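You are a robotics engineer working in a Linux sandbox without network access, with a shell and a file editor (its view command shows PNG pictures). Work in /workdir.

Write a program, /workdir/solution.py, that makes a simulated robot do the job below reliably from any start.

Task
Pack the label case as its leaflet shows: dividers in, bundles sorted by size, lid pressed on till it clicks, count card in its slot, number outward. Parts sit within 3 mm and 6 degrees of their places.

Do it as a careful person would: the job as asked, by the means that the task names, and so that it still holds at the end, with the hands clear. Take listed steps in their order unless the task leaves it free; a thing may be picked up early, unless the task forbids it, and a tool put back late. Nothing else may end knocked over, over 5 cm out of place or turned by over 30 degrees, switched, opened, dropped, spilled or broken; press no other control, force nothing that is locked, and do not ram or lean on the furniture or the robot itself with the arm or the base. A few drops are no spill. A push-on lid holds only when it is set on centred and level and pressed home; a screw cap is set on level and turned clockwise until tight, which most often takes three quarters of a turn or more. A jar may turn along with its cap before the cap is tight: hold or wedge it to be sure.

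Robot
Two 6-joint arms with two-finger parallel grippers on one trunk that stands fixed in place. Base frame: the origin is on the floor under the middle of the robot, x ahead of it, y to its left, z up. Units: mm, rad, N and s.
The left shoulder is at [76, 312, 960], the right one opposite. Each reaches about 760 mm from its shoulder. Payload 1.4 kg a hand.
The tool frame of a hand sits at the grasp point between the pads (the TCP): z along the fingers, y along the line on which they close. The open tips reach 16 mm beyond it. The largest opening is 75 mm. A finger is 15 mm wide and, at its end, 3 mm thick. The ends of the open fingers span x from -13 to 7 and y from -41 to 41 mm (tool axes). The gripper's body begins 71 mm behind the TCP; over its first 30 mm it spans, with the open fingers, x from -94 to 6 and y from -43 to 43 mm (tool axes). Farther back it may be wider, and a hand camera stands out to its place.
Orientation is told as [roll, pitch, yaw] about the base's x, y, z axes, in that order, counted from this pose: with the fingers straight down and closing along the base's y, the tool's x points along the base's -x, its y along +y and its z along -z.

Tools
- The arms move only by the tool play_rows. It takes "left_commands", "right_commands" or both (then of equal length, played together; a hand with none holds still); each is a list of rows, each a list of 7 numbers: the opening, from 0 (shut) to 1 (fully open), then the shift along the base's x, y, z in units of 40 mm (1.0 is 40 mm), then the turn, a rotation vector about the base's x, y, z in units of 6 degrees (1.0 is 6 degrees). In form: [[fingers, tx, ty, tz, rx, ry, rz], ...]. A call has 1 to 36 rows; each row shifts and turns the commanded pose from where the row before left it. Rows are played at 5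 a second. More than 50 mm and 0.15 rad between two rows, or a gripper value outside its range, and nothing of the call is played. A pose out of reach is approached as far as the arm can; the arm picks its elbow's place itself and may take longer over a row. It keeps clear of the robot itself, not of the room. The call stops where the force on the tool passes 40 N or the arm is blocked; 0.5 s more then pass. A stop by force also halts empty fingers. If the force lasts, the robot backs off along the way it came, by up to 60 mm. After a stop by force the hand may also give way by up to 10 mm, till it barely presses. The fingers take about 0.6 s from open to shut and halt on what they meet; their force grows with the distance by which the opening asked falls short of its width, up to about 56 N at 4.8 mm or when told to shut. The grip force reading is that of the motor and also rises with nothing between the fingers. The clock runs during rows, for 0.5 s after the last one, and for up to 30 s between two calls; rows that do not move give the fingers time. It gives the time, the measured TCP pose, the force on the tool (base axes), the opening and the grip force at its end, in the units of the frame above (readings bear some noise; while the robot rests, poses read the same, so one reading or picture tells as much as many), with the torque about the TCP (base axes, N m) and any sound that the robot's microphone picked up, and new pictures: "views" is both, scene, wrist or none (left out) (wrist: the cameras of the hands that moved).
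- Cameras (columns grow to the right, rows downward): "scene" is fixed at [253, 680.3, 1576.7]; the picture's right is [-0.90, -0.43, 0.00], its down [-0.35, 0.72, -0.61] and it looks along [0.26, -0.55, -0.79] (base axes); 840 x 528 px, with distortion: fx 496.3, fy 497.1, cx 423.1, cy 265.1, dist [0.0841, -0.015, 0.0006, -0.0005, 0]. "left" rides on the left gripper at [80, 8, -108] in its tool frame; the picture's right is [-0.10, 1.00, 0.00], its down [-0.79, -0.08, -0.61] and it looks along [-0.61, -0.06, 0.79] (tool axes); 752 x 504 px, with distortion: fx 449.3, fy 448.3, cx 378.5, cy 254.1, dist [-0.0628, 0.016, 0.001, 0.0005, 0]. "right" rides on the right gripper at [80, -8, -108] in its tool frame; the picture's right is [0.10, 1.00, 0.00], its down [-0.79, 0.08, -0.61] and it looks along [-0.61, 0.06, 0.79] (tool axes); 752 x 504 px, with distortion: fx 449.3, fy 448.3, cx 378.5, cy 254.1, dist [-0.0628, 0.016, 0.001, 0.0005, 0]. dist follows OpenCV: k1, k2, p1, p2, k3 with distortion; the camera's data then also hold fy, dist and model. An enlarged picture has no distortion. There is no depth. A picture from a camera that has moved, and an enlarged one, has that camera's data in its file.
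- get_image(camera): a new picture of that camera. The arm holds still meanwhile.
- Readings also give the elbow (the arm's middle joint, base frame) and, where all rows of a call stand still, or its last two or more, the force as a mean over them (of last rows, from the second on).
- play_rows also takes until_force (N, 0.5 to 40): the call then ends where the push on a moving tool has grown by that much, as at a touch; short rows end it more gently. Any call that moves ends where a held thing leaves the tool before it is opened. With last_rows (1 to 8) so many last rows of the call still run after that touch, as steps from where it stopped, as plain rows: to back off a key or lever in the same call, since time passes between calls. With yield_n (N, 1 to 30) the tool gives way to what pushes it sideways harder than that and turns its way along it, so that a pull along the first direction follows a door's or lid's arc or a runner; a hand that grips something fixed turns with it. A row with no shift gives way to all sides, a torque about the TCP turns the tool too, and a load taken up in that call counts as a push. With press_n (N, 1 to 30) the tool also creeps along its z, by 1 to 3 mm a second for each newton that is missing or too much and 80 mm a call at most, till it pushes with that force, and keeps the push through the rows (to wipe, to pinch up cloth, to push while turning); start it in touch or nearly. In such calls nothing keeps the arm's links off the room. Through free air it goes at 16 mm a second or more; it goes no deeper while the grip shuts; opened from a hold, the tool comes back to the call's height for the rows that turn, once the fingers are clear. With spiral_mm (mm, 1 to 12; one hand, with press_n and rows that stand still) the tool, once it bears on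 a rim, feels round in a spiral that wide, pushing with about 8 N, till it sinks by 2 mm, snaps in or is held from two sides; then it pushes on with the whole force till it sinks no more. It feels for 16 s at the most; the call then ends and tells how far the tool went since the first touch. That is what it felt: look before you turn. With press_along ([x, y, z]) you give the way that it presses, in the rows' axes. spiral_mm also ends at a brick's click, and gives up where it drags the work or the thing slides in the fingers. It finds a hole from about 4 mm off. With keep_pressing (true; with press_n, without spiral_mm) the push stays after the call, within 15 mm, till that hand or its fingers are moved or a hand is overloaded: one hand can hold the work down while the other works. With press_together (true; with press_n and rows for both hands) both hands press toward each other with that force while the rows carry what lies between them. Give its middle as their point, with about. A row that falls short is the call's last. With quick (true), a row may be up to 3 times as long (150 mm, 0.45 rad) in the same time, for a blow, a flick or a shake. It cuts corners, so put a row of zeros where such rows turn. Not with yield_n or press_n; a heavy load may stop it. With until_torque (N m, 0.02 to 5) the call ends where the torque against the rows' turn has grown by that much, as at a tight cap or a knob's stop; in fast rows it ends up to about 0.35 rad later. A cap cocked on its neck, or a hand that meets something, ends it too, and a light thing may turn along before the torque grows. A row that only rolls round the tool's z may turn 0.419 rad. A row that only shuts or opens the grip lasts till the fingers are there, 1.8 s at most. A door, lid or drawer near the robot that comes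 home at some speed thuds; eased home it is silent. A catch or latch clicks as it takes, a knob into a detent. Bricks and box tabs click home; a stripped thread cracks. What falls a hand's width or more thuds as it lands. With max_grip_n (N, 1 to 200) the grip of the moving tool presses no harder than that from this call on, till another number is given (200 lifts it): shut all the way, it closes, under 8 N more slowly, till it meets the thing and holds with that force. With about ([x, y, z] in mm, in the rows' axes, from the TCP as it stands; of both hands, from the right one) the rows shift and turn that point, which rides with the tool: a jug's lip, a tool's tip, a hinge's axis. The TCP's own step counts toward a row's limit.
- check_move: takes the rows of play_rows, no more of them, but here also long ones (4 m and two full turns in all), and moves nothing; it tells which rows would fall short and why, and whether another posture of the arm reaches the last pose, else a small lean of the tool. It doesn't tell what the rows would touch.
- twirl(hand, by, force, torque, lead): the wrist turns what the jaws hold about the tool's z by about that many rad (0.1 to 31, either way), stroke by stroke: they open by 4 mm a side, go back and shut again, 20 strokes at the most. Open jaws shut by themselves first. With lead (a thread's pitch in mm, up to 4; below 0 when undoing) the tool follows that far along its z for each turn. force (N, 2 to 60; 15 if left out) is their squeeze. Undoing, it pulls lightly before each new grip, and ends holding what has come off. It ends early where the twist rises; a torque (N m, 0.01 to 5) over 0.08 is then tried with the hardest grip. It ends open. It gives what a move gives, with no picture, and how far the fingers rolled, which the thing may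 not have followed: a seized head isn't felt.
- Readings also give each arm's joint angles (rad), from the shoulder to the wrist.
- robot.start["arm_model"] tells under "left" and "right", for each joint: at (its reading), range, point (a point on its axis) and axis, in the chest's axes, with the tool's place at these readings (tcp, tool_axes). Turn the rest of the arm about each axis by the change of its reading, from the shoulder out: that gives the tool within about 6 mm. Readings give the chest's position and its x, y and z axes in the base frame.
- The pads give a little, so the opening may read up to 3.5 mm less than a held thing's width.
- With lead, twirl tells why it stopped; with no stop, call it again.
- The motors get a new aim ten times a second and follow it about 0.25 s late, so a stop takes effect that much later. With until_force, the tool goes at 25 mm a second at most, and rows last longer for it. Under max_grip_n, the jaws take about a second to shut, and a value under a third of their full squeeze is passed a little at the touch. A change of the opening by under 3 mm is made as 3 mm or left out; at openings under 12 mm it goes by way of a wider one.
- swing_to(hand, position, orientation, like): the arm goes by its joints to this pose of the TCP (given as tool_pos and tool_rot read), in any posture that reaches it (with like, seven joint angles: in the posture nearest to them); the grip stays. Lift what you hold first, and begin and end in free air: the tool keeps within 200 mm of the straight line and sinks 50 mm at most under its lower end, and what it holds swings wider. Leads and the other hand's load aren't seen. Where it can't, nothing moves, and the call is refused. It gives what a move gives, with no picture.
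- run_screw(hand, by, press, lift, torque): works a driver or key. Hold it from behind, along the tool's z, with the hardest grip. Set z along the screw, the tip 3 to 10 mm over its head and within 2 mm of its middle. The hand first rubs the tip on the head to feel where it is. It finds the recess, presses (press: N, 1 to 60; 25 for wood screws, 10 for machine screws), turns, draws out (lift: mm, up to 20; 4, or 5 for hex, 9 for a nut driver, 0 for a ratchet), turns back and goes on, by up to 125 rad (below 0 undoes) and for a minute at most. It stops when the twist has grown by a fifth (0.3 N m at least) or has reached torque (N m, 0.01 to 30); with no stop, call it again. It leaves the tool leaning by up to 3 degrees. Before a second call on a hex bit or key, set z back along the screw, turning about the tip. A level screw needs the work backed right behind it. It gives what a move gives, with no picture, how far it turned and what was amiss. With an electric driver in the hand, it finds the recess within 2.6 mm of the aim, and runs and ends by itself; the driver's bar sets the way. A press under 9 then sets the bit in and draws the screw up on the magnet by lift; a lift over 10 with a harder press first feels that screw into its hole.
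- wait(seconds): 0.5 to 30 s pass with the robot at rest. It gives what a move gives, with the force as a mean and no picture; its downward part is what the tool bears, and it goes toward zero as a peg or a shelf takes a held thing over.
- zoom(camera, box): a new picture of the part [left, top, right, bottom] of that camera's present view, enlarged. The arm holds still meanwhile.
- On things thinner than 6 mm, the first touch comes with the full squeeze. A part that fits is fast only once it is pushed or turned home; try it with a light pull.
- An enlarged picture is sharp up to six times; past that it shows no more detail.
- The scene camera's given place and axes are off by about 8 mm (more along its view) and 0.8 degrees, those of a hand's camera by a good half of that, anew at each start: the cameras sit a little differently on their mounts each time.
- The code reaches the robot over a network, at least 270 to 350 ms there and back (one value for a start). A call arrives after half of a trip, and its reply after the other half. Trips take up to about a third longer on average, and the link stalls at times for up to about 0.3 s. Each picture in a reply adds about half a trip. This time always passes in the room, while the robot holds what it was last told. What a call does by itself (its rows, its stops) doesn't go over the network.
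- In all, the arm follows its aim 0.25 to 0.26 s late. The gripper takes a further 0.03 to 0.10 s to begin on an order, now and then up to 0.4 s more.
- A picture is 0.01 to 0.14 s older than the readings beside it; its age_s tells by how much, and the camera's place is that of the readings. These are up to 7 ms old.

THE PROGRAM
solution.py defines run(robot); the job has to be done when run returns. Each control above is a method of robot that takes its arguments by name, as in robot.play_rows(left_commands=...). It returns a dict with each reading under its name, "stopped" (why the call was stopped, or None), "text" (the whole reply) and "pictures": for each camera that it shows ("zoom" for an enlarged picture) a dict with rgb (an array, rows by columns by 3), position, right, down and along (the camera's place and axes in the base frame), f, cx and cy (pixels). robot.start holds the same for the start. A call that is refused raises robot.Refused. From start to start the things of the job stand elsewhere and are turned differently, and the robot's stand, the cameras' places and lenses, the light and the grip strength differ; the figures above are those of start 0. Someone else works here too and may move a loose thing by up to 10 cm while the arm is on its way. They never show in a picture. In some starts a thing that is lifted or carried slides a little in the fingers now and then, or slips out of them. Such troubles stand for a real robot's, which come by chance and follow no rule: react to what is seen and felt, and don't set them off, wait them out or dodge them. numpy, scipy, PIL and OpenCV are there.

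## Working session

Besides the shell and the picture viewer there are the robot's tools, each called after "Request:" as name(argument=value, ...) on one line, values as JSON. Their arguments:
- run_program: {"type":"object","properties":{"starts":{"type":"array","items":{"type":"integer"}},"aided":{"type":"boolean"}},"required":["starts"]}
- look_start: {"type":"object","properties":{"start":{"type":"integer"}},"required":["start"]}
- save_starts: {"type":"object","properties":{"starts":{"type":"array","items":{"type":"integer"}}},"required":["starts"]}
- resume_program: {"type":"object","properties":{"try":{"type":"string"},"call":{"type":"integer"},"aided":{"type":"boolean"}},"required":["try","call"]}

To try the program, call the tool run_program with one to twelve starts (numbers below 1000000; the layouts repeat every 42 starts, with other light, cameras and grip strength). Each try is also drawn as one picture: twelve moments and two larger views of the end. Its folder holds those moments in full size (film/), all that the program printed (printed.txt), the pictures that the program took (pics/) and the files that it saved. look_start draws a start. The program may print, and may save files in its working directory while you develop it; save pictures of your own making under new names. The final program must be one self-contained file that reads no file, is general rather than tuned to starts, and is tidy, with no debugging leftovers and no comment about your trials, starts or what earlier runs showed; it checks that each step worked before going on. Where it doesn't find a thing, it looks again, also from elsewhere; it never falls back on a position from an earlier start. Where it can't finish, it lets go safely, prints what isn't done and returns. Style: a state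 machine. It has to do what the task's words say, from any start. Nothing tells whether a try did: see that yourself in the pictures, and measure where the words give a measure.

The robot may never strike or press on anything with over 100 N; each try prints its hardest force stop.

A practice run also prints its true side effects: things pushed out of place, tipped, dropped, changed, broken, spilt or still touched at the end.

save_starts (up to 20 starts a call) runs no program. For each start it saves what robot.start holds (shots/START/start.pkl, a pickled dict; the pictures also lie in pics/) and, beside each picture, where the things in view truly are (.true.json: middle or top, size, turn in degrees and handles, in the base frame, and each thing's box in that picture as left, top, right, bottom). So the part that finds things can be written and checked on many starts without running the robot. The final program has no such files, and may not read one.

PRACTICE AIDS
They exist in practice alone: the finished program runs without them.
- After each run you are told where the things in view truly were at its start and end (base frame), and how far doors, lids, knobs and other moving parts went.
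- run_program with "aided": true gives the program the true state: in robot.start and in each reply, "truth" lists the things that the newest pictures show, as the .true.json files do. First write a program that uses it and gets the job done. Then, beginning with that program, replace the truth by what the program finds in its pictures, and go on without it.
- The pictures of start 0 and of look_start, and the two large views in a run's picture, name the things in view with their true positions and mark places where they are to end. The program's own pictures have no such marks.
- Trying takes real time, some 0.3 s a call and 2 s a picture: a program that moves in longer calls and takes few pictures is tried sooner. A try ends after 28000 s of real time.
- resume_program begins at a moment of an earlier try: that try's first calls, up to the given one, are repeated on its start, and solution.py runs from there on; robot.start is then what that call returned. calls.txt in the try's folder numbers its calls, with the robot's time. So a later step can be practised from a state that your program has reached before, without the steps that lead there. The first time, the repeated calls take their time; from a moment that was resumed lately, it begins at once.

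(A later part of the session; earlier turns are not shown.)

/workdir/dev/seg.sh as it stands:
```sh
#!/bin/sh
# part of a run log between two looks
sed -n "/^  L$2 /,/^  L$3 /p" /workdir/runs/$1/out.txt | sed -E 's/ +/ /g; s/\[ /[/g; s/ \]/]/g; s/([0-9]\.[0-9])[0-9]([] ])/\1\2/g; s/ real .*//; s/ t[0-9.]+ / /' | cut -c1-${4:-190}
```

```bash
cd /workdir/dev; cat src/50_workplace.py; cat src/40_arm.py
```

```text
# ---------------------------------------------------------------------------------- workplace

WORK_AREA = np.array([[-330, -440], [150, 400]])
# Among the many edges of the case, a thing has to match this well to be believed.
SHARE_IN_CASE = dict(divider=0.58, card=0.5, lid=0.45)
# Where to look for a bundle that has slid far between the pads.
SLIDES = np.array([(x, 0, z, 0, tip, 0) for x, z in ((0, 0), (-9, 0), (9, 0), (0, 8), (-18, 0), (18, 0)) for tip in (0, -0.3, 0.3)])


def settled(thing, where, level):
    """The pose in which the thing lies flat on a level, on the face that is lowest now."""
    up = where[:3, np.abs(where[2, :3]).argmax()]
    axis = np.cross(up * np.sign(up[2]), Z)
    flat = nudged(where, np.r_[0, 0, 0, axis / np.sinc(np.arcsin(length(axis)) / np.pi)])
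    flat[2, 3] = level + thing.reach(flat)
    return flat


def caught(thing):
    """The poses that a thing would have if one end or side of it, or all of it, had caught on something."""
    feet = pose((np.array([X, -X, Y, -Y]) - Z) * thing.half)
    return [*(thing.pose @ feet @ turn(np.array([Y, -Y, -X, X]), 0.3) @ inverse(feet)), pose(12 * Z) @ thing.pose]


def confined(thing, where):
    """The pose itself, or if it has a plate standing in a holder, the very pose that the holder allows."""
    stands = pose([(*middle, thing.half[2]) for middle in HOLDERS])[:, None] @ turn(Z, [np.pi / 2, -np.pi / 2])
    for stand in stands.reshape(-1, 4, 4):
        miss = difference(where, stand)
        if thing.kind in PLATES and length(miss[:3]) < 4 and length(miss[3:] / (0.07, 0.3, 0.07)) < 1:
            return stand
    return where


class Workplace:
    """What is known of the things on the bench, kept up to date from the hand cameras."""

    def __init__(self):
        self.board, self.case, self.robot = (Thing(kind, pose()) for kind in ("board", "case", "robot"))
        self.things, self.case_seen, self.held_seen = [], False, False
        self.lost = [(kind, WORK_AREA.mean(0)) for kind in PLATES + SIZES + ("lid",)]
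        self.held = self.in_hand = self.as_gripped = None

    def others(self, thing=None):
        return [t for t in [self.board, self.case, self.robot] + self.things if t is not thing]

    def in_case(self, thing):
        x, y, _ = apply(inverse(self.case.pose), thing.middle)
        return thing is not self.held and -60 < x < 32 and abs(y) < 149

    def contents(self):
        return [t for t in self.things if self.in_case(t)]

    def level_under(self, thing):
        if self.in_case(thing):
            return LEDGE * (length((thing.middle - self.case.middle)[:2]) < 12) if thing.kind == "lid" else FLOOR
        for lid in self.things:
            if lid.kind == "lid" != thing.kind and lid.covers(thing.pose):
                return lid.middle[2] + LID_TOP
        return 0 if BOARD_X[0] < thing.middle[0] < BOARD_X[1] and abs(thing.middle[1]) < BOARD_Y[1] else BENCH

    def observe(self, arm):
        """Takes a picture, and a later one if it doesn't match; finds its camera, the case and what the hand holds."""
        for insist in (False, True):
            view = arm.look()
            if not arm.located:
                found = find_case(view, "station")
                if not found:
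                    return view
                arm.learn(found[1])
            self.robot.pose = arm.robot_frame
            if self.held:
                self.held.pose = arm.tool @ self.in_hand
            if self.place_camera(arm, view, insist):
                break
            arm.settle()
        if self.held:
            self.find_held(arm, view)
        return view

    def place_camera(self, arm, view, insist):
        """Locates the camera by the board and the case. Unless it is to insist, it gives up if they aren't about as expected."""
        expected, covariance = arm.tool @ arm.mount, 4 * arm.camera_covariance()
        doubt = np.trace(covariance[:3, :3]) ** 0.5 / 200 + np.trace(covariance[3:, 3:]) ** 0.5
        searches = [(covariance, np.clip(view.lens[0, 0] * doubt, 15, 40))] + [(covariance + spread(10, 0.04), 70)] * insist
        lever = np.c_[np.r_[X, 0, 0, 0], np.r_[Y, 0, 0, 0], np.r_[np.cross(Z, expected[:3, 3] - self.case.middle), Z]]
        drift = lever @ np.diag([1.5, 1.5, 0.01]) ** 2 @ lever.T
        pairs = [(fit_camera(view, self.board, self.others(self.board), expected, allowed, radius),
                  fit_camera(view, self.case, self.others(self.case), expected, allowed + 4 * drift, radius + 5))
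                 for allowed, radius in searches]
        by_board, by_case = max(pairs, key=lambda pair: pair[0].share + pair[1].share + 0.1 * (pair is pairs[0]))
        veiled = self.held and self.held.kind == "lid"
        self.case_seen = by_case.share > (0.42 if veiled else 0.5) and by_case.count > 25
        fits = [loosened(by_case, drift)] * self.case_seen + [by_board] * (by_board.share > 0.45 and by_board.count > 30)
        case_missed = by_case.count > 50 and not self.case_seen
        if not insist and (case_missed or by_board.count > 30 and not fits):
            return False
        if fits:
            arm.learn(merged(fits))
        view.pose = arm.tool @ arm.mount
        if self.case_seen:
            self.move_case(view.pose @ inverse(by_case.pose) @ self.case.pose, view.eye)
        elif case_missed:
            contents = [Thing(t.kind, inverse(self.case.pose) @ t.pose) for t in self.contents()]
            found = find_case(view, "case", contents)
            if found:
                self.move_case(view.pose @ inverse(found[1].pose), view.eye)
                self.case_seen = True
        return True

    def move_case(self, where, eye):
        """Moves the case with its contents, keeping the part of it that is near the eye as it was seen."""
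        near = pose(np.clip(apply(inverse(where), eye)[1], -140, 140) * Y)
        change = levelled(where @ near) @ inverse(self.case.pose @ near)
        for thing in self.contents() + [self.case]:
            thing.pose = change @ thing.pose

    def find_held(self, arm, view):
        """Fits the held thing as it was gripped, unless it clearly shows elsewhere between the pads."""
        tool, kind, others = arm.tool, self.held.kind, self.others(self.held)
        best = fit_thing(view, kind, tool @ self.as_gripped, others, spread(0.3, (0.007, 0.003, 0.007), tool), 6)
        play = spread((3, 0.3, 3), (0.01, 0.015 if kind == "lid" else 0.1, 0.01), tool)
        play += spread((0, 0.8, 0), (0.08, 0, 0), best.pose) * (kind in SIZES)
        for slid in nudged(self.as_gripped, SLIDES if kind in SIZES and best.share < 0.62 else SLIDES[:1]):
            fit = fit_thing(view, kind, tool @ slid, others, play, 25)
            margin = min(0.02 + length((fit.pose - best.pose)[:3, 3]) / 20, 0.3) if kind in SIZES else 0.4
            if fit.share > max(best.share + margin, 0.5 if kind == "lid" else 0.6):
                self.as_gripped, best = inverse(tool) @ fit.pose, fit
                break
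        self.in_hand, self.held.pose = inverse(tool) @ best.pose, best.pose
        self.held_seen = best.share > 0.5 or kind not in SIZES

    def fit_resting(self, view, kind, guess, others, radius=12):
        """Fits a thing that lies somewhere; if lying flat on what is under it matches about as well, it is held to that."""
        thing = Thing(kind, guess)
        level, hemmed_in = self.level_under(thing), self.in_case(thing)
        shift, angle = ((0.8, 2, 2), 0.06) if hemmed_in else ((6, 6, 3), 0.03 if kind == "lid" else 0.15)
        best = fit_thing(view, kind, guess, others, spread(shift, angle), radius)
        if hemmed_in and kind != "lid" and best.share < (0.6 if kind == "card" else 0.72) and best.count > 25:
            fits = [fit_thing(view, kind, where, others, spread(4, 0.1), radius) for where in caught(thing)]
            best = max([best] + fits, key=lambda fit: fit.share)
        if best.pose[2, 3] - thing.reach(best.pose) < level - 5:
            best = best._replace(share=0)
        least = best.share - 0.15
        for where in (guess, best.pose):
            flat = settled(thing, where, level)
            change = difference(flat, where)
            if length(change[3:]) < 0.125 and abs(change[2]) < 6:
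                flat[:3, 3] = view.on_level(view.project(where[:3, 3]), flat[2, 3])
                fit = fit_thing(view, kind, flat, others, spread(np.minimum(shift, (3, 3, 0.1)), (0.005, 0.005, angle)), 8)
                if fit.share > max(least, 0.45):
                    best, least = fit, fit.share
        return best._replace(share=0) if hemmed_in and best.share < SHARE_IN_CASE.get(kind, 0.62) else best

    def find_again(self, view, thing):
        """Whether the thing is about where it was, which updates its pose; None if it doesn't show."""
        fit = self.fit_resting(view, thing.kind, thing.pose, self.others(thing))
        if fit.count < 25:
            return None
        if fit.share > 0.45:
            change, lengthwise = difference(fit.pose, thing.pose), thing.pose[:3, 0]
            end_on = abs(apply(inverse(thing.pose), view.eye)[1]) < 0.3 * length(view.eye - thing.middle)
            if thing.kind in PLATES and end_on:
                change[:3] -= lengthwise * (lengthwise @ change[:3])
            thing.pose = confined(thing, nudged(thing.pose, change))
            self.find_print(view, thing)
        return fit.share > 0.45

    def find_print(self, view, thing):
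        """Turns a thing's pose over if its print shows on the other side than believed."""
        if thing.kind in SIZES + ("card",):
            axis, flip = (1, Z) if thing.kind == "card" else (2, X)
            printed = shows_print(view, thing, axis, self.others(thing))
            if printed is not None:
                thing.print_seen = True
                if printed != (apply(inverse(thing.pose), view.eye)[axis] > 0):
                    thing.pose = thing.pose @ turn(flip, np.pi)

    def take_stock(self, view, sought=None):
        """Forgets the things that are gone from a view, and adds those that are new in it."""
        for thing in list(self.things):
            in_range = length(thing.middle - view.eye) < 400 and view.shows(view.project(thing.middle))
            if in_range and not thing.packed and self.find_again(view, thing) is False:
                self.lose(thing, thing.middle)
        for middle, kind in itertools.product(HOLDERS, ("card", "divider")):
            guess = pose((*middle, SHAPES[kind][0].half[2])) @ turn(Z, np.pi / 2)
            if length(guess[:3, 3] - view.eye) < 400:
                self.add_best(view, kind, [guess])
        self.add_patches(view, BUNDLES + (UNKNOWN,) + (sought,) * (sought in PLATES and self.lacks(sought)))
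        if self.lacks("lid"):
            bare = self.unexplained(view, *set(COLOURS) - {"mat", "ply"}) & ~self.unexplained(view, "mat")
            self.add_best(view, "lid", [where for where in match_lid(view, bare) if where[0, 3] < BOARD_X[1] - 25])

    def let_down(self, where):
        """The pose in which the lid would come to rest at a place, on whatever is under its rim."""
        lid = Thing("lid", where)
        rim, eye = lid.outline() * (1, 1, 0), lid.middle + 2000 * Z
        sight = apply(where, rim) - eye
        heights = length(sight) - Solids(self.others(self.robot)).cast(eye, sight / length(sight)[:, None])[0]
        slope_x, slope_y, height = linprog(Z, -rim - Z, -np.maximum(heights, BENCH), bounds=(None, None)).x
        return where @ pose(height * Z) @ turn(slope_y * X - slope_x * Y) @ pose(lid.half * Z)

    def add_fallen_lid(self, views):
        """Adds the lid as it lies by the case or leans on it, if its body and its handle match in the views taken together."""
        def match(where):
            shares = [[fit_thing(view, kind, where, others, spread(1, 0.01), 4).share for kind in ("lid", "handle")] for view in views]
            return np.prod(shares, 1).mean()

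        others, play, found = self.others(), spread((6, 10, 3), (0.03, 0.12, 0.05)), []
        guesses = [self.let_down(self.case.pose @ pose((x, y, 0))) for x in range(-130, 21, 10) for y in range(-54, 55, 18)]
        for view, guess in itertools.product(views, guesses):
            handle = fit_thing(view, "handle", guess, others, play, 20)
            if handle.share > 0.6:
                where = fit_thing(view, "lid", handle.pose, others, inverse(inverse(play) + handle.information / 50), 15).pose
                found.append((match(where), where))
        self.things += [Thing("lid", where) for score, where in sorted(found, key=lambda f: -f[0])[:1] if score > 0.35]

    def lose(self, thing, near):
        self.things.remove(thing)
        self.lost.append((thing.kind, near[:2]))

    def add_patches(self, view, kinds=BUNDLES):
        """Adds the things that show as patches of their colour where none is known; returns them."""
        known = len(self.things)
        sources = [(kind, masks) for kind in kinds for masks in [view.materials] + [view.glossy_materials] * (kind in BUNDLES)]
        for kind, masks in sources:
            material = SHAPES[kind][-1].material
            for pixel, _ in blobs(masks[material] & self.unexplained(view, material, "wood"), 60)[:12]:
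                spot = view.on_level(pixel, 10)
                near = length(spot - view.eye) < 450 and (np.clip(spot[:2], *WORK_AREA) == spot[:2]).all()
                if near and self.unexplained(view, material)[int(pixel[1]), int(pixel[0])]:
                    self.add_best(view, kind, match_patch(view, kind, pixel, self.level_under(Thing(kind, pose(spot)))))
        return self.things[known:]

    def unread(self):
        """The bundles on their sides whose print hasn't been looked for."""
        return [t for t in self.things if t.kind in SIZES + (UNKNOWN,) and not t.print_seen and abs(t.pose[2, 2]) < 0.75]

    def lacks(self, kind):
        return sum(t.kind == kind for t in self.things) < sum(step.kind == kind for step in STEPS)

    def unexplained(self, view, *materials):
        """The pixels where nothing known would show one of these materials."""
        mask = np.ones(view.free.shape, np.uint8)
        for thing in self.others():
            for b in SHAPES[thing.kind]:
                if b.material in materials:
                    edges = np.linspace(*np.swapaxes(BOX_EDGES, 0, 1), 2 + int(b.half.max() / 20)).reshape(-1, 3)
                    pixels = view.project(apply(thing.pose @ b.pose, edges * (b.half + 2)))
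                    cv2.fillConvexPoly(mask, cv2.convexHull(np.clip(pixels, -9999, 9999).astype(np.int32)), 0)
        return mask > 0

    def add_best(self, view, kind, guesses):
        """Adds a thing if one of the guesses fits; of poses that fit about equally well, the lowest is the likeliest."""
        fits = [self.fit_resting(view, kind, g, self.others()) for g in guesses if not self.taken(g)]
        by_chance = 9 * (kind in BUNDLES + (UNKNOWN,))
        fits = [f for f in fits if f.count > 25 and f.share > 0.55 + by_chance / f.count and not self.taken(f.pose)]
        if fits:
            thing = Thing(kind, None)
            thing.pose = confined(thing, max(fits, key=lambda f: f.share - f.pose[2, 3] / 100).pose)
            self.things.append(thing)
            self.find_print(view, thing)

    def taken(self, where):
        """Whether a known thing is at this place, or the closed case."""
        return any(t.packed and t.covers(where) if t.kind == "lid" else length(t.middle - where[:3, 3]) < 12 for t in self.things)


# --------------------------------------------------------------------------------------- arms

JOINTS = ((Z, (0, 0, 0)), (Y, (20, 0, 0)), (Y, (0, 0, 264)), (Y, (-60, 0, 245)), (X, (0, 0, 74)), (Z, (0, 0, 0)))
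WRIST_TO_TCP = np.array([44, 0, 166.3])
STRAIGHT_ELBOW = np.arctan2(60, 245)
STRETCHED_ELBOW = STRAIGHT_ELBOW + 0.65
JOINT_LOW = np.array([-1.9, -1.5, STRAIGHT_ELBOW + 0.25, -1.53, -1.53, -2.05])
JOINT_HIGH = np.array([1.9, 2.05, 3.05, 1.53, 1.53, 2.05])
FINGERS_DOWN = pose(axes=np.diag([-1, 1, -1]))
WIDE_OPEN = 75.0
# Points on the gripper's body and on the camera, in tool axes.
HAND_BULK = np.array([*itertools.product((-95, -44, 7), (-45, 45), (-71, -101, -150)),
                      *((x, y, z) for x, z in ((88, -102), (102, -120), (86, -132)) for y in (-19, -6, 6, 19))], float)
# Balls (tool axes; x, y, z, radius) that the robot keeps off the edge of its slab (arm's axes; x, z).
HAND_BALLS = np.array([[89, 0, -128, 35], [-85, 34, -59, 30], [-85, -34, -59, 30], [-22, 0, -50, 65]])
SLAB_EDGE = (74, -107)
PLAY = spread(0.8, 0.003)
# Likely size of an arm's errors: of its stand, joint offsets, joint sag per mm of lever, of its tool.
ERROR_SPREAD = np.r_[30, 30, 10, 0.005, 0.005, 0.06, [0.04] * 6, [1e-4] * 6, 2, 2, 2, [0.006] * 3]


def link_frames(joints):
    frames = [np.eye(4)]
    for k, (axis, offset) in enumerate(JOINTS):
        frames.append(frames[-1] @ pose(offset) @ turn(axis, joints[..., k]))
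    return np.stack(frames[1:], -3)


def tool_at(joints):
    return link_frames(joints)[..., -1, :, :] @ pose(WRIST_TO_TCP)


def joints_at(tool):
    """Joint angles for a tool pose in the arm's own frame; out of reach, the elbow comes out straight."""
    upper, fore, last = (length(np.array(offset)) for _, offset in JOINTS[2:5])
    x, y, z = np.moveaxis(apply(tool, -WRIST_TO_TCP), -1, 0)
    swing = np.arctan2(y, x)
    axes = turn(Z, -swing) @ tool
    pitch = np.arctan2(axes[..., 0, 2], axes[..., 2, 2]) % (2 * np.pi)
    out, up = np.hypot(x, y) - JOINTS[1][1][0] - last * np.sin(pitch), z - last * np.cos(pitch)
    bend = np.arccos(np.clip((out ** 2 + up ** 2 - upper ** 2 - fore ** 2) / (2 * upper * fore), -1, 1))
    shoulder = np.arctan2(out, up) - np.arctan2(fore * np.sin(bend), upper + fore * np.cos(bend))
    elbow = bend + STRAIGHT_ELBOW
    return np.stack([swing, shoulder, elbow, pitch - shoulder - elbow, -np.arcsin(np.clip(axes[..., 1, 2], -1, 1)),
                     np.arctan2(axes[..., 1, 0], axes[..., 1, 1])], -1)


def joint_errors(errors, joints):
    frames = link_frames(joints)
    axes = np.einsum("...kij,kj->...ki", frames[..., :3, :3], np.array([axis for axis, _ in JOINTS]))
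    hand = apply(frames[..., -1, :, :], 66 * Z)
    levers = np.cross(axes, hand[..., None, :] - frames[..., :3, 3])[..., 2]
    return errors[..., 6:12] - errors[..., 12:18] * levers


def true_tool(errors, joints):
    stand, tool = nudged(np.eye(4), errors[..., :6]), nudged(np.eye(4), errors[..., 18:])
    return stand @ tool_at(joints + joint_errors(errors, joints)) @ tool


class Arm:
    """One arm: turns true poses in the board frame into rows, and learns its errors from its camera."""

    def __init__(self, robot, side):
        self.robot, self.side, self.outward = robot, side, 1 if side == "left" else -1
        points = robot.start["arm_model"][side]["point"]
        self.foot = pose(np.add(robot.start["chest position"], [*points[0][:2], points[1][2]]))
        self.stand = self.foot
        self.errors, self.error_covariance, self.slack = np.zeros(24), np.diag(ERROR_SPREAD ** 2), np.eye(4)
        self.prior, self.sightings, self.located = (self.errors, np.diag(ERROR_SPREAD ** -2)), [], False
        self.opening, self.clicked = WIDE_OPEN, False
        self.note(robot.start)
        self.command = self.reading
        self.mount = inverse(self.reading) @ View(robot.start["pictures"][side]).pose
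        self.mount_fits = [Fit(inverse(self.mount), np.linalg.inv(spread(7, 0.004)), 1.0, 0)]

    def note(self, reply):
        self.stopped, self.width = reply.get("stopped"), reply[self.side + "_grip_width"]
        self.clicked |= "snap" in reply.get("heard", "")
        axes = Rotation.from_euler("xyz", reply[self.side + "_tool_rot"]).as_matrix()
        self.reading = pose(reply[self.side + "_tool_pos"], axes) @ FINGERS_DOWN

    @property
    def joints(self):
        return joints_at(inverse(self.foot) @ self.reading)

    @property
    def tool(self):
        return self.tool_for(self.joints)

    @property
    def stretched(self):
        """Whether the elbow is so straight that the joints' friction may be taken for a push on the tool."""
        return self.joints[2] < STRETCHED_ELBOW

    @property
    def robot_frame(self):
        return self.stand @ nudged(np.eye(4), self.errors[:6] * (1, 1, 1, 0, 0, 0)) @ inverse(self.foot)

    def tool_for(self, joints):
        return self.stand @ true_tool(self.errors, joints) @ self.slack

    def joints_for(self, tool):
        """The joint readings that give a true pose; one that is too far is drawn in, so that the elbow stays bent."""
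        stand, end = self.stand @ nudged(np.eye(4), self.errors[:6]), nudged(np.eye(4), self.errors[18:]) @ self.slack
        true = joints_at(inverse(stand) @ tool @ inverse(end))
        joints = true - joint_errors(self.errors, true - self.errors[6:12])
        return joints + np.maximum(JOINT_LOW[2] + 0.01 - joints[..., 2:3], 0) * (0, -0.5, 1, -0.5, 0, 0)

    def leeway(self, tool):
        """How far a pose is from a joint's limit, in rad, or from the robot's own body, in units of 100 mm."""
        joints = self.joints_for(tool)
        bulk, balls = (apply(tool_at(joints), points) for points in (HAND_BULK, HAND_BALLS[:, :3]))
        from_foot = np.maximum(bulk[..., 0] - 75, np.abs(bulk[..., 1]) - 55)
        from_slab = length(np.maximum(balls[..., ::2] - SLAB_EDGE, 0)) - HAND_BALLS[:, 3]
        return np.concatenate([joints - JOINT_LOW, JOINT_HIGH - joints, from_foot / 100, from_slab / 100], -1).min(-1)

    def within_reach(self, tool):
        return self.tool_for(np.clip(self.joints_for(tool), JOINT_LOW + 0.01, JOINT_HIGH - 0.01))

    def falls_short(self, tool):
        return length((self.within_reach(tool) - tool)[:3, 3]) > 1.5

    def camera_slopes(self, joints):
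        trials = self.errors + np.r_[np.zeros((1, 24)), 1e-3 * np.diag(ERROR_SPREAD)]
        cameras = self.stand @ true_tool(trials, joints[..., None, :]) @ self.mount
        changes = difference(cameras[..., 1:, :, :], cameras[..., :1, :, :])
        return cameras[..., 0, :, :], np.swapaxes(changes, -1, -2) / (1e-3 * ERROR_SPREAD)

    def camera_covariance(self):
        slopes = self.camera_slopes(self.joints)[1]
        return slopes @ self.error_covariance @ slopes.T + PLAY

    def view_of(self, picture):
        view = View(picture)
        self.reading = view.pose @ self.mount_fits[0].pose
        if self.width > WIDE_OPEN - 0.3 and len(self.mount_fits) < 6:
            self.learn_mount(View(picture))
        view.pose = self.tool @ self.mount
        view.hide_hand(self.tool, self.width)
        return view

    def settle(self):
        self.note(self.robot.wait(seconds=1.5))

    def look(self):
        return self.view_of(self.robot.get_image(camera=self.side)["pictures"][self.side])

    def learn_mount(self, view):
        """Finds where the camera sits on the hand from the open fingers, which are dark against any colour."""
        nominal, view.pose = self.mount_fits[0].pose, np.eye(4)
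        view.image[:] = view.image.mean(-1, keepdims=True)
        fit = fit_pose(view, lambda tool: finger_probes(view, tool, WIDE_OPEN), nominal, spread(7, 0.004), 70)
        if fit.share > 0.7:
            self.mount_fits.append(fit)
            self.mount = inverse(merged(self.mount_fits).pose)

    def learn(self, fit):
        """Refits the arm's errors to the camera poses measured so far."""
        weight, (assumed, stiffness), self.located = loosened(fit, PLAY).information, self.prior, True
        self.sightings.append((self.joints, fit.pose, weight))
        joints, cameras, weights = map(np.array, zip(*self.sightings))
        crowding = (length(joints - joints[:, None]) < 0.08).sum(1)
        for attempt in range(3):
            expected, slopes = self.camera_slopes(joints)
            misses = difference(cameras, expected)
            trust = 1 / crowding / (1 + attempt * np.einsum("ni,nij,nj->n", misses, weights, misses) / 50)
            weighted = trust[:, None, None] * np.swapaxes(slopes, 1, 2) @ weights
            self.error_covariance = np.linalg.inv((weighted @ slopes).sum(0) + stiffness)
            pull = np.einsum("nij,nj->i", weighted, misses) - stiffness @ (self.errors - assumed)
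            self.errors = self.errors + self.error_covariance @ pull
        tool = self.stand @ true_tool(self.errors, self.joints)
        camera = nudged(tool @ self.mount, PLAY @ weight @ difference(fit.pose, tool @ self.mount))
        self.slack = inverse(tool) @ camera @ inverse(self.mount)

    def doubt_stand(self):
        """Keeps what has been learnt, except just where the arm stands: the board may have been dragged."""
        self.error_covariance[:6, :6] += spread((5, 5, 0), (0, 0, 0.012))
        self.prior, self.sightings = (self.errors, np.linalg.inv(self.error_covariance)), []

    @property
    def lag(self):
        return difference(self.reading, self.command)

    def play(self, steps, **options):
        """Plays steps of the commanded pose; False if the robot stopped short."""
        rows = np.c_[np.full(len(steps), self.opening / WIDE_OPEN), steps / np.repeat([40, np.radians(6)], 3)].tolist()
        for first in range(0, len(rows), 36):
            self.note(self.robot.play_rows(**{self.side + "_commands": rows[first:first + 36]}, **options))
            if self.stopped:
                self.command = self.reading
                return False
        self.command = functools.reduce(nudged, steps, self.command)
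        return True

    def move(self, *tools, pace=30.0, touching=False, **options):
        """Takes the tool through true poses, at so many mm a row; in free air, its lag is learnt as well."""
        path = np.r_[[self.command], self.foot @ tool_at(self.joints_for(np.array(tools)))]
        legs = difference(path[1:], path[:-1])
        counts = 1 + np.maximum(length(legs[:, :3]) / pace, length(legs[:, 3:]) / 0.14).astype(int)
        arrived = self.play(np.repeat(legs / counts[:, None], counts, 0), **options)
        if not touching:
            self.learn_lag()
        return arrived

    def learn_lag(self):
        self.command = nudged(self.command, self.lag * (0.25 if length(self.lag[:3]) < 5 else 1))

    def set_fingers(self, opening, **options):
        self.opening = min(opening, WIDE_OPEN)
        self.play(np.zeros((2, 6)), **options)
```

```bash
cd /workdir/dev; cat s2.sh ev.sh live.sh; cat rp.py; cat m2.py; sh s2.sh 036_start54 10 16 | cut -c1-260 | head -60
```

```text
#!/bin/sh
sh /workdir/dev/seg.sh $1 $2 $3 400 | sed -E 's/ case \[[^]]*\] [-0-9.]+//; s/; the commanded.*//; s/stopped in row//; s/the force on the tool passed its limit//; s/\(the readings[^)]*\)//' | cut -c1-${4:-200}
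#!/bin/sh
# unusual events of a run
awk '/^  L[0-9]/{l=$1} /^== (retry|search|recover|back_away|finish|inspect|tamp|put_back)|False [01]\.|again .* None|STOP|heard|Stopped|Error|again .* True .*moved/{print l,$0} /^PLAN/{if($3==s)print l,$0; s=$3}' /workdir/runs/$1/out.txt | grep -v 'again .* True' | sed -E 's/ +/ /g; s/\[ /[/g; s/([0-9])\.[0-9]*([] ,])/\1\2/g; s/real [0-9]+ cpu [0-9]+//; s/moved.*ERR/ERR/; s/ target.*//; s/stopped in row//; s/F \[[^]]*\]//' | cut -c1-${2:-125} | uniq -f1
#!/bin/sh
# builds, and freezes a copy for the next batch
sh /workdir/dev/build.sh; mkdir -p /workdir/dev/live; cp /workdir/dev/packer.py /workdir/dev/wrap.py /workdir/dev/live/
cat > /workdir/solution.py <<'F'
import sys,os,importlib.util
os.environ.setdefault('OMP_NUM_THREADS','1'); os.environ.setdefault('OPENBLAS_NUM_THREADS','1'); sys.path.insert(0,'/workdir/dev')
for n in('packer','wrap'):
    s=importlib.util.spec_from_file_location(n,f'/workdir/dev/live/{n}.py'); m=sys.modules[n]=importlib.util.module_from_spec(s); s.loader.exec_module(m)
def run(robot): m.run_logged(robot)
F
"""Replays logged looks."""
from wrap import *
def load(run):
    d=glob.glob(f'/workdir/runs/{run}')[0]; L=pickle.load(open(d+'/log.pkl','rb'))
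    for e in L: e['dir']=d
    return L
def picture(e):
    c,k,meta=e['pic']; f=sorted(glob.glob(e['dir']+f'/pics/*_{c}.png'),key=lambda f:int(os.path.basename(f).split('_')[0]))[k-(c=='zoom')]
    return dict(meta,rgb=cv2.imread(f)[...,::-1])
class Fake:
    def __init__(s,e): s.e=e
    def wait(s,seconds): raise NotImplementedError
    def get_image(s,camera): return dict(pictures={camera:picture(s.e)})
Arm.settle=lambda s:None
def refresh(w):
    for k,v in Workplace().__dict__.items(): w.__dict__.setdefault(k,v)
    for t in w.others():
        keep={k:v for k,v in t.__dict__.items() if k in('print_seen','packed','covariance')}; t.__init__(t.kind,t.pose); t.__dict__.update(keep)
    for k,v in Workplace().__dict__.items(): w.__dict__.setdefault(k,v)
def replay(e):
    w,a=state(e); v=w.observe(a); return w,a,v
def state(e):
    w,a=pickle.loads(e['state']); a.robot=Fake(e); refresh(w); a.__dict__.setdefault('located',bool(a.sightings)); a.__dict__.setdefault('prior',(np.zeros(24),np.diag(ERROR_SPREAD**-2))); return w,a
def crop(v,things,centre,half,scale,lines=True):
    im=draw(v,things if lines else [],scale); u=(np.array(centre)*scale).astype(int); h=np.array(half)*scale
    u=np.clip(u,h,np.array(im.shape[1::-1])-h).astype(int); h=h.astype(int); return im[u[1]-h[1]:u[1]+h[1],u[0]-h[0]:u[0]+h[0]]
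def true_of(e,kind,near):
    c=[np.array(u['centre'])-e['W']-(12*Z if kind=='lid' else 0) for u in e['truth'] if KIND.get(u['name'])==kind]
    return min(c,key=lambda p:length(p-near)) if c else None
if __name__=='__main__':
    run,mode,*idx=sys.argv[1:]; L=load(run); ims=[]
    if os.path.exists('/workdir/pics/m1.png'): os.remove('/workdir/pics/m1.png')
    for i in map(int,idx):
        w,a,v=replay(L[i])
        if mode=='f': ims.append(draw(v,w.others(),.85))
        if mode=='r': ims.append(draw(v,[],.85))
        if mode=='c':
            u=v.project(apply(a.tool,[0,0,22])); ims+=[crop(v,w.others(),u,(80,105),2,l) for l in(False,True)]
    mont(ims,2 if mode in 'fr' else 4,'/workdir/pics/m1.png')
# montage of looks from several runs: mode run:idx ...
from rp import *
mode=sys.argv[1]; ims=[]
if os.path.exists('/workdir/pics/m1.png'): os.remove('/workdir/pics/m1.png')
for s in sys.argv[2:]:
    r,i=s.split(':'); w,a,v=replay(load(r.replace('_','_start'))[int(i)])
    if mode=='c': u=v.project(apply(a.tool,[0,0,22])); ims+=[crop(v,w.others(),u,(80,105),2,l) for l in(False,True)]
    else: ims.append(draw(v,w.others() if mode=='f' else [],.8))
mont(ims,4 if mode=='c' else 2,'/workdir/pics/m1.png')
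 L10 #34 tool [-15.0 143.1 59.9] lag 1.9 b0.89/197 c0.92/463
== grasp #34
 #35 l n2 g17 d [4.9 -1.7 -10.5] w 16.8 0.0 F [-7.7, 2.1, 0.7] 
 #36 l n4 g17 d [0.1 0.1 -22.3] w 16.8 0.0 F [-1.3, -0.4, 0.3] {'until_force': 15} 
 #37 l n1 g17 d [0.1 -0.0 -0.4] w 16.8 0.0 F [-1.4, 0.2, 0.3] {'until_force': 15} 
 #38 l n1 g17 d [0.1 -0.0 -0.4] w 16.8 0.1 F [1.2, -0.1, -0.5] {'until_force': 15} 
 #39 l n2 g0 d [0. 0. 0.] w 1.9 52.4 F [-2.2, 0.9, 0.0] {'max_grip_n': 200} 
== slide #39
 #40 l n12 g0 d [-59.2 38.7 -0.5] w 2.2 53.2 F [4.8, -1.7, 0.3] 
 #41 l n1 g0 d [-0.9 0.8 -0.1] w 2.2 52.4 F [0.7, -1.5, -0.1] 
 #42 l n2 g13 d [0. 0. 0.] w 13.2 0.0 F [-0.3, -0.6, -0.9] 
 #43 l n3 g13 d [0.5 -0.7 14.6] w 13.2 0.1 F [-0.3, 0.5, -1.2] 
 #44 l n2 g13 d [-0. 0.2 33.1] w 13.2 0.0 F [0.1, 0.4, -1.1] 
 #45 l n10 g75 d [-93.4 -134.0 74.4] w 74.9 0.2 F [-1.3, -0.3, -1.3] 
 L11 #46 tool [-158.2 39.7 140.6] lag 0.5 b0.80/292 c0.94/781
== choose #46
== fetch_case #46
== choose #46
== fetch_case #46
== choose #46
PLAN step 0 divider at [-33. 245. 13.] left w 2.4 gap 7.0 pack cost 12.9 grip [0. -36. 0.] skew 20 target [0. -20. 17.] [0. 0. -0.]
== approach #46
 #47 l n15 g16 d [114.8 198.7 -80.9] w 16.6 0.0 F [-6.4, 0.9, 0.5] 
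 L12 #48 tool [-51.9 238.6 62.3] lag 1.5 b0.64/532 c0.00/0
 again divider True 0.93/60 at [-32.6 245. 13.] [0. 0. 90.] moved [0. 0. 0.] [0. 0. 0.] ERR [0. 0. 0.]
== grasp #48
 #49 l n2 g16 d [4.8 -1.6 -4.9] w 16.6 0.1 F [-1.2, -0.7, 0.8] 
 #50 l n4 g16 d [6.5 0.1 -20.5] w 16.6 0.1 F [1.3, 0.9, 0.6] {'until_force': 15} 
 #51 l n2 g16 d [4.3 -0.4 6.1] w 16.6 0.0 F [1.3, 0.1, -0.3] {'until_force': 15} 
 #52 l n2 g16 d [-6.6 1.1 -6.5] w 16.6 0.1 F [7.0, -1.1, -0.7] {'until_force': 15} 
 #53 l n2 g0 d [0. 0. 0.] w 2.6 12.8 F [-4.9, 1.0, 0.3] {'max_grip_n': 9} 
 #54 l n5 g0 d [-0.9 0.8 18.5] w 0.7 0.0 F [-0.5, 0.7, -1.4] STOP  5 (left hand): the held thing left the tool
 #55 l n5 g0 d [0.0 -0.0 19.9] w 0.7 0.0 F [-5.4, 1.1, -0.2] 
 #56 l n2 g0 d [0. 0. 0.] w 0.7 0.0 F [0.7, -1.0, -0.4] {'max_grip_n': 45} 
== carry #56
 #57 l n15 g0 d [-23.9 -223.1 0.3] w 0.7 0.1 F [-7.1, 2.6, 0.0] 
 L13 #58 tool [-67.3 19.0 62.9] lag -7.1 b1.00/77 c0.98/679 h0.19/70 h0.30/86 off [-9.3 5.3 22.4] [0.3 1.2 -0.1] slide [3.0 -0.4 2.] 0.2 ERR [-29.3 -226.1 26.4]
== insert #58
 #59 l n4 g0 d [4.3 -3.1 -12.9] w 0.7 0.0 F [-0.4, 0.0, 0.8] 
 L14 #62 tool [-58.8 13.9 60.1] lag 0.0 b1.00/69 c0.27/655 b1.00/69 c0.98/607 b1.00/71 c0.98/611 h0.07/70 h0.13/94 off [0.2 0.2 19.6] [0. 0.1 0.0] slide [3.0 -0.1 2.0] 0.2 ERR [-20.4 -231.2 23.6]
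 #63 l n1 g0 d [-1.2 -0.5 -2.8] w 0.7 0.0 F [-7.2, 3.6, 0.9] 
 L15 #64 tool [-57.1 12.4 59.7] lag 1.7 b1.00/70 c0.99/597 h0.20/70 h0.26/76 off [2.5 -1.4 19.3] [-0.2 -0.7 -0.2] slide [3.0 -0.0 2.0] 0.2 ERR [-18.3 -232.7 23.4]
 #65 l n1 g0 d [-1.7 0.3 -0.5] w 0.7 0.0 F [-3.4, 2.9, 0.6] 
 L16 #66 tool [-58.7 12.9 57.5] lag 0.4 b1.00/69 c0.99/624 h0.07/70 h0.11/91 off [0.6 -0.4 17.0] [0.0 -0.2 0.1] slide [3.0 0.1 2.0] 0.2 ERR [-20.1 -231.8 21.]
```

```bash
cd /workdir/runs; grep -h -A2 'left the tool' 0[23]*/out.txt | grep -E '^ #|^==' | sed -E 's/F \[[^]]*\]//; s/d \[[^]]*\]//' | cut -c1-130 | head -70; cd ../dev; sh s2.sh 036_start54 57 68 150
```

```text
== recover #373 real 1068 cpu 116
== recover #392 real 1007 cpu 98
== recover #679 real 1713 cpu 106
== recover #225 real 668 cpu 48
== recover #89 real 282 cpu 22
== carry #282 real 991 cpu 59
== recover #282 real 991 cpu 59
== search #283 real 992 cpu 59
== recover #458 real 1185 cpu 165
== recover #359 real 942 cpu 111
 L57 #191 tool [-40.4 243.5 45.8] lag 0.7 b0.93/197 c0.89/205 h0.81/32 h0.81/32 off [-0.6 -1.5 18.1] [-0.3 0.1 -0.2] slide [-0.8 -0. -4.2] 8.1 ERR [2.
 #192 l n1 g0 d [-0.4 0.3 -0.6] w 45.6 11.0 F [1.6, 0.1, 0.2] 
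 L58 #193 tool [-40.8 244.3 45.1] lag 0.6 b0.94/204 c0.89/204 h0.69/32 h0.69/32 off [-1.0 -0.7 17.4] [-0.0 -0.1 -0.1] slide [-0.8 -0. -4.2] 8.1 ERR [2
 #194 l n1 g0 d [0.0 -0.2 -3.1] w 45.6 11.4 F [-0.2, 1.2, 1.7] 
 #195 l n1 g0 d [-0.0 0.0 -3.1] w 45.6 10.9 F [-2.3, -0.4, 1.5] 
 #196 l n1 g0 d [-0.0 0.0 -3.1] w 45.6 11.6 F [-6.5, 0.7, 2.9] 
 #197 l n1 g0 d [-0.0 0.0 -3.0] w 45.6 11.1 F [-11.2, -0.6, 7.9] 
 #198 l n15 g0 d [-0. -0. 0.] w 45.8 9.6 F [0.9, 0.2, 1.4] 
 #199 l n1 g0 d [-0.0 0.0 -3.0] w 45.8 8.9 F [-1.9, 0.8, 3.9] 
 L59 #200 tool [-36.5 245.0 35.3] lag 5.2 b0.93/231 c0.74/170 h0.00/0 h0.00/0 off [3.5 0.0 7.4] [0.1 -0.9 -0.2] slide [-0.6 -0. -4.1] 8.1 ERR [6.5 0. 
== release #200
 #201 l n2 g51 d [0. 0. 0.] w 50.9 0.1 F [-2.4, -0.4, 1.0] 
 #202 l n3 g51 d [2.2 -0.1 16.3] w 50.9 0.0 F [0.1, 0.7, -0.7] 
 #203 l n2 g51 d [0.8 1.0 34.7] w 50.9 0.1 F [0.1, -0.4, -1.7] 
== verify #203
 #204 l n9 g75 d [-44.2 -1.4 13.3] w 74.9 0.0 F [-0.2, 0.6, 0.3] 
 L60 #205 tool [-77.9 243.4 88.2] lag 1.5 b0.54/413 c0.93/270
 again divider True 0.84/38 at [-32.6 245. 13.] [0. 0. 90.] moved [-3.5 -0.0 0.] [0. 0. 0.3] ERR [0. 0. 0.]
== choose #205
PLAN step 0 divider at [-33. 245. 13.] left w 2.4 gap 7.0 pack cost 16.2 grip [0. -33. 0.] skew 20 target [0. -18. 17.] [-8. 0. 0.]
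== approach #205
 #206 l n18 g16 d [36.4 0.5 -26.2] w 17.8 0.0 F [-4.6, 1.8, 0.3] 
 L61 #209 tool [-46.1 239.5 62.9] lag 1.2 b0.39/641 c0.00/0 b0.41/642 c0.00/0 b0.41/642 c0.00/0
 again divider True 0.71/49 at [-32.6 245. 13.] [0. 0. 90.] moved [0. 0. 0.] [0. 0. 0.] ERR [0. 0. 0.]
== grasp #209
 #210 l n1 g16 d [1.3 -0.0 -5.7] w 17.8 0.1 F [-1.5, 1.3, 0.4] 
 #211 l n4 g16 d [7.5 -0.1 -20.5] w 17.8 0.1 F [0.2, 0.0, 0.6] {'until_force': 15} 
 #212 l n1 g16 d [0.2 -0.3 0.] w 17.8 0.0 F [0.0, 0.4, 0.2] {'until_force': 15} 
 #213 l n2 g0 d [0. 0. 0.] w 2.6 8.0 F [-2.6, 0.4, 2.6] {'max_grip_n': 9} 
 #214 l n5 g0 d [-5.2 1.4 19.2] w 2.4 5.7 F [0.1, 0.0, -1.2] 
 #215 l n5 g0 d [1.0 0.0 17.5] w 2.4 6.2 F [0.9, 0.6, -1.1] 
 #216 l n2 g0 d [0. 0. 0.] w 1.4 52.6 F [-0.4, 0.6, 0.0] {'max_grip_n': 45} 
== carry #216
 #217 l n14 g0 d [-21.5 -219.3 2.4] w 1.4 52.2 F [-7.4, 1.5, -0.1] 
 L62 #218 tool [-59.8 21.1 75.4] lag 1.2 b1.00/73 c0.98/500 h0.73/81 h0.91/85 off [-1.2 1.5 33.2] [0.6 -0.2 -0.2] slide [4.4 0.5 3.4] 0.6 ERR [0. 0.1 
== insert #218
 #219 l n4 g0 d [1.4 -1.0 -15.0] w 1.4 52.8 F [-5.0, 2.2, 0.6] 
 L63 #220 tool [-58.4 20.2 60.9] lag 1.5 b1.00/71 c0.98/602 h0.60/81 h0.68/85 off [0.1 0.1 18.8] [-0.3 -0.1 0.2] slide [4.2 0.4 3.4] 0.6 ERR [0.6 -0.1
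 #221 l n1 g0 d [-0.3 0.8 -3.0] w 1.4 53.3 F [3.0, -0.8, 0.6] 
 #222 l n1 g0 d [-0.0 0.0 -3.1] w 1.4 53.5 F [-1.2, -0.4, 0.3] 
 #223 l n1 g0 d [-0.0 0.0 -3.1] w 1.4 53.0 F [-6.7, 3.6, 1.4] 
 #224 l n1 g0 d [-0.0 0.0 -3.2] w 1.4 52.8 F [-4.9, 0.9, 2.0] 
 #225 l n1 g0 d [-0.0 0.0 -3.2] w 1.4 52.6 F [-2.4, -1.2, 3.8] 
 #226 l n1 g0 d [-0.0 0.0 -3.2] w 1.4 53.5 F [0.1, -1.2, 5.3] 
 L64 #227 tool [-58.9 18.8 45.7] lag 4.1 b1.00/66 c0.97/680 h0.52/60 h0.59/58 off [-0.5 -1.3 3.6] [-0.4 0.1 0.1] slide [4.2 0.1 3.4] 0.6 ERR [-0.1 -0.
== release #227
 #228 l n2 g13 d [0. 0. 0.] w 12.5 0.1 F [0.5, 0.4, 0.2] 
 #229 l n3 g13 d [0.3 0.7 14.3] w 12.5 0.1 F [1.4, -1.1, -2.0] 
 #230 l n2 g13 d [0.3 3.9 32.5] w 12.5 0.0 F [3.7, -2.0, -1.0] 
== verify #230
 #231 l n10 g75 d [-38.1 30.1 -0.6] w 74.9 0.1 F [-2.3, 0.0, -1.2] 
 L65 #232 tool [-92.7 54.9 82.7] lag -1.3 b1.00/79 c0.89/762
 again divider True 0.86/51 at [-52.3 14.1 17.0] [-0. 0. -1.] moved [1.8 0.0 0.0] [-0.1 0.2 -1.6] ERR [2.2 -0.8 0.]
== choose #232
== search #232
== choose #232
== survey #232
 #233 l n11 g75 d [-18.0 208.3 59.0] w 74.9 0.0 F [2.0, 0.1, -1.1] 
 L66 #234 tool [-111.2 270.6 143.1] lag 1.0 b0.58/479 c0.92/298
 again divider False 0.08/36 at [-11.6 267.2 1.2] [90. -0. 91.] moved [0. 0. 0.] [0. 0. 0.] ERR [34.9 22.3 -7.8]
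== choose #234
== search #234
 #235 l n6 g75 d [2.9 -24.6 -0.9] w 74.9 0.2 F [2.6, -1.0, 0.8] 
 L67 #236 tool [-110.1 246.0 142.4] lag 0.4 b0.57/441 c0.79/204
 new divider [-47.8 244.9 10.9] [51. 3. 88.] False ERR [-1.2 -0.1 1.9]
== choose #236
== make_way #236
== choose #236
== make_way #236
== choose #236
== make_way #236
== choose #236
== fetch_case #236
== choose #236
== fetch_case #236
== choose #236
== fetch_case #236
== choose #236
== search #236
== choose #236
== survey #236
 #237 l n6 g75 d [-28.8 2.9 9.3] w 74.9 0.0 F [-0.5, 0.8, -0.3] 
 L68 #238 tool [-137.1 247.3 149.0] lag -0.1 b0.77/383 c0.86/440
```

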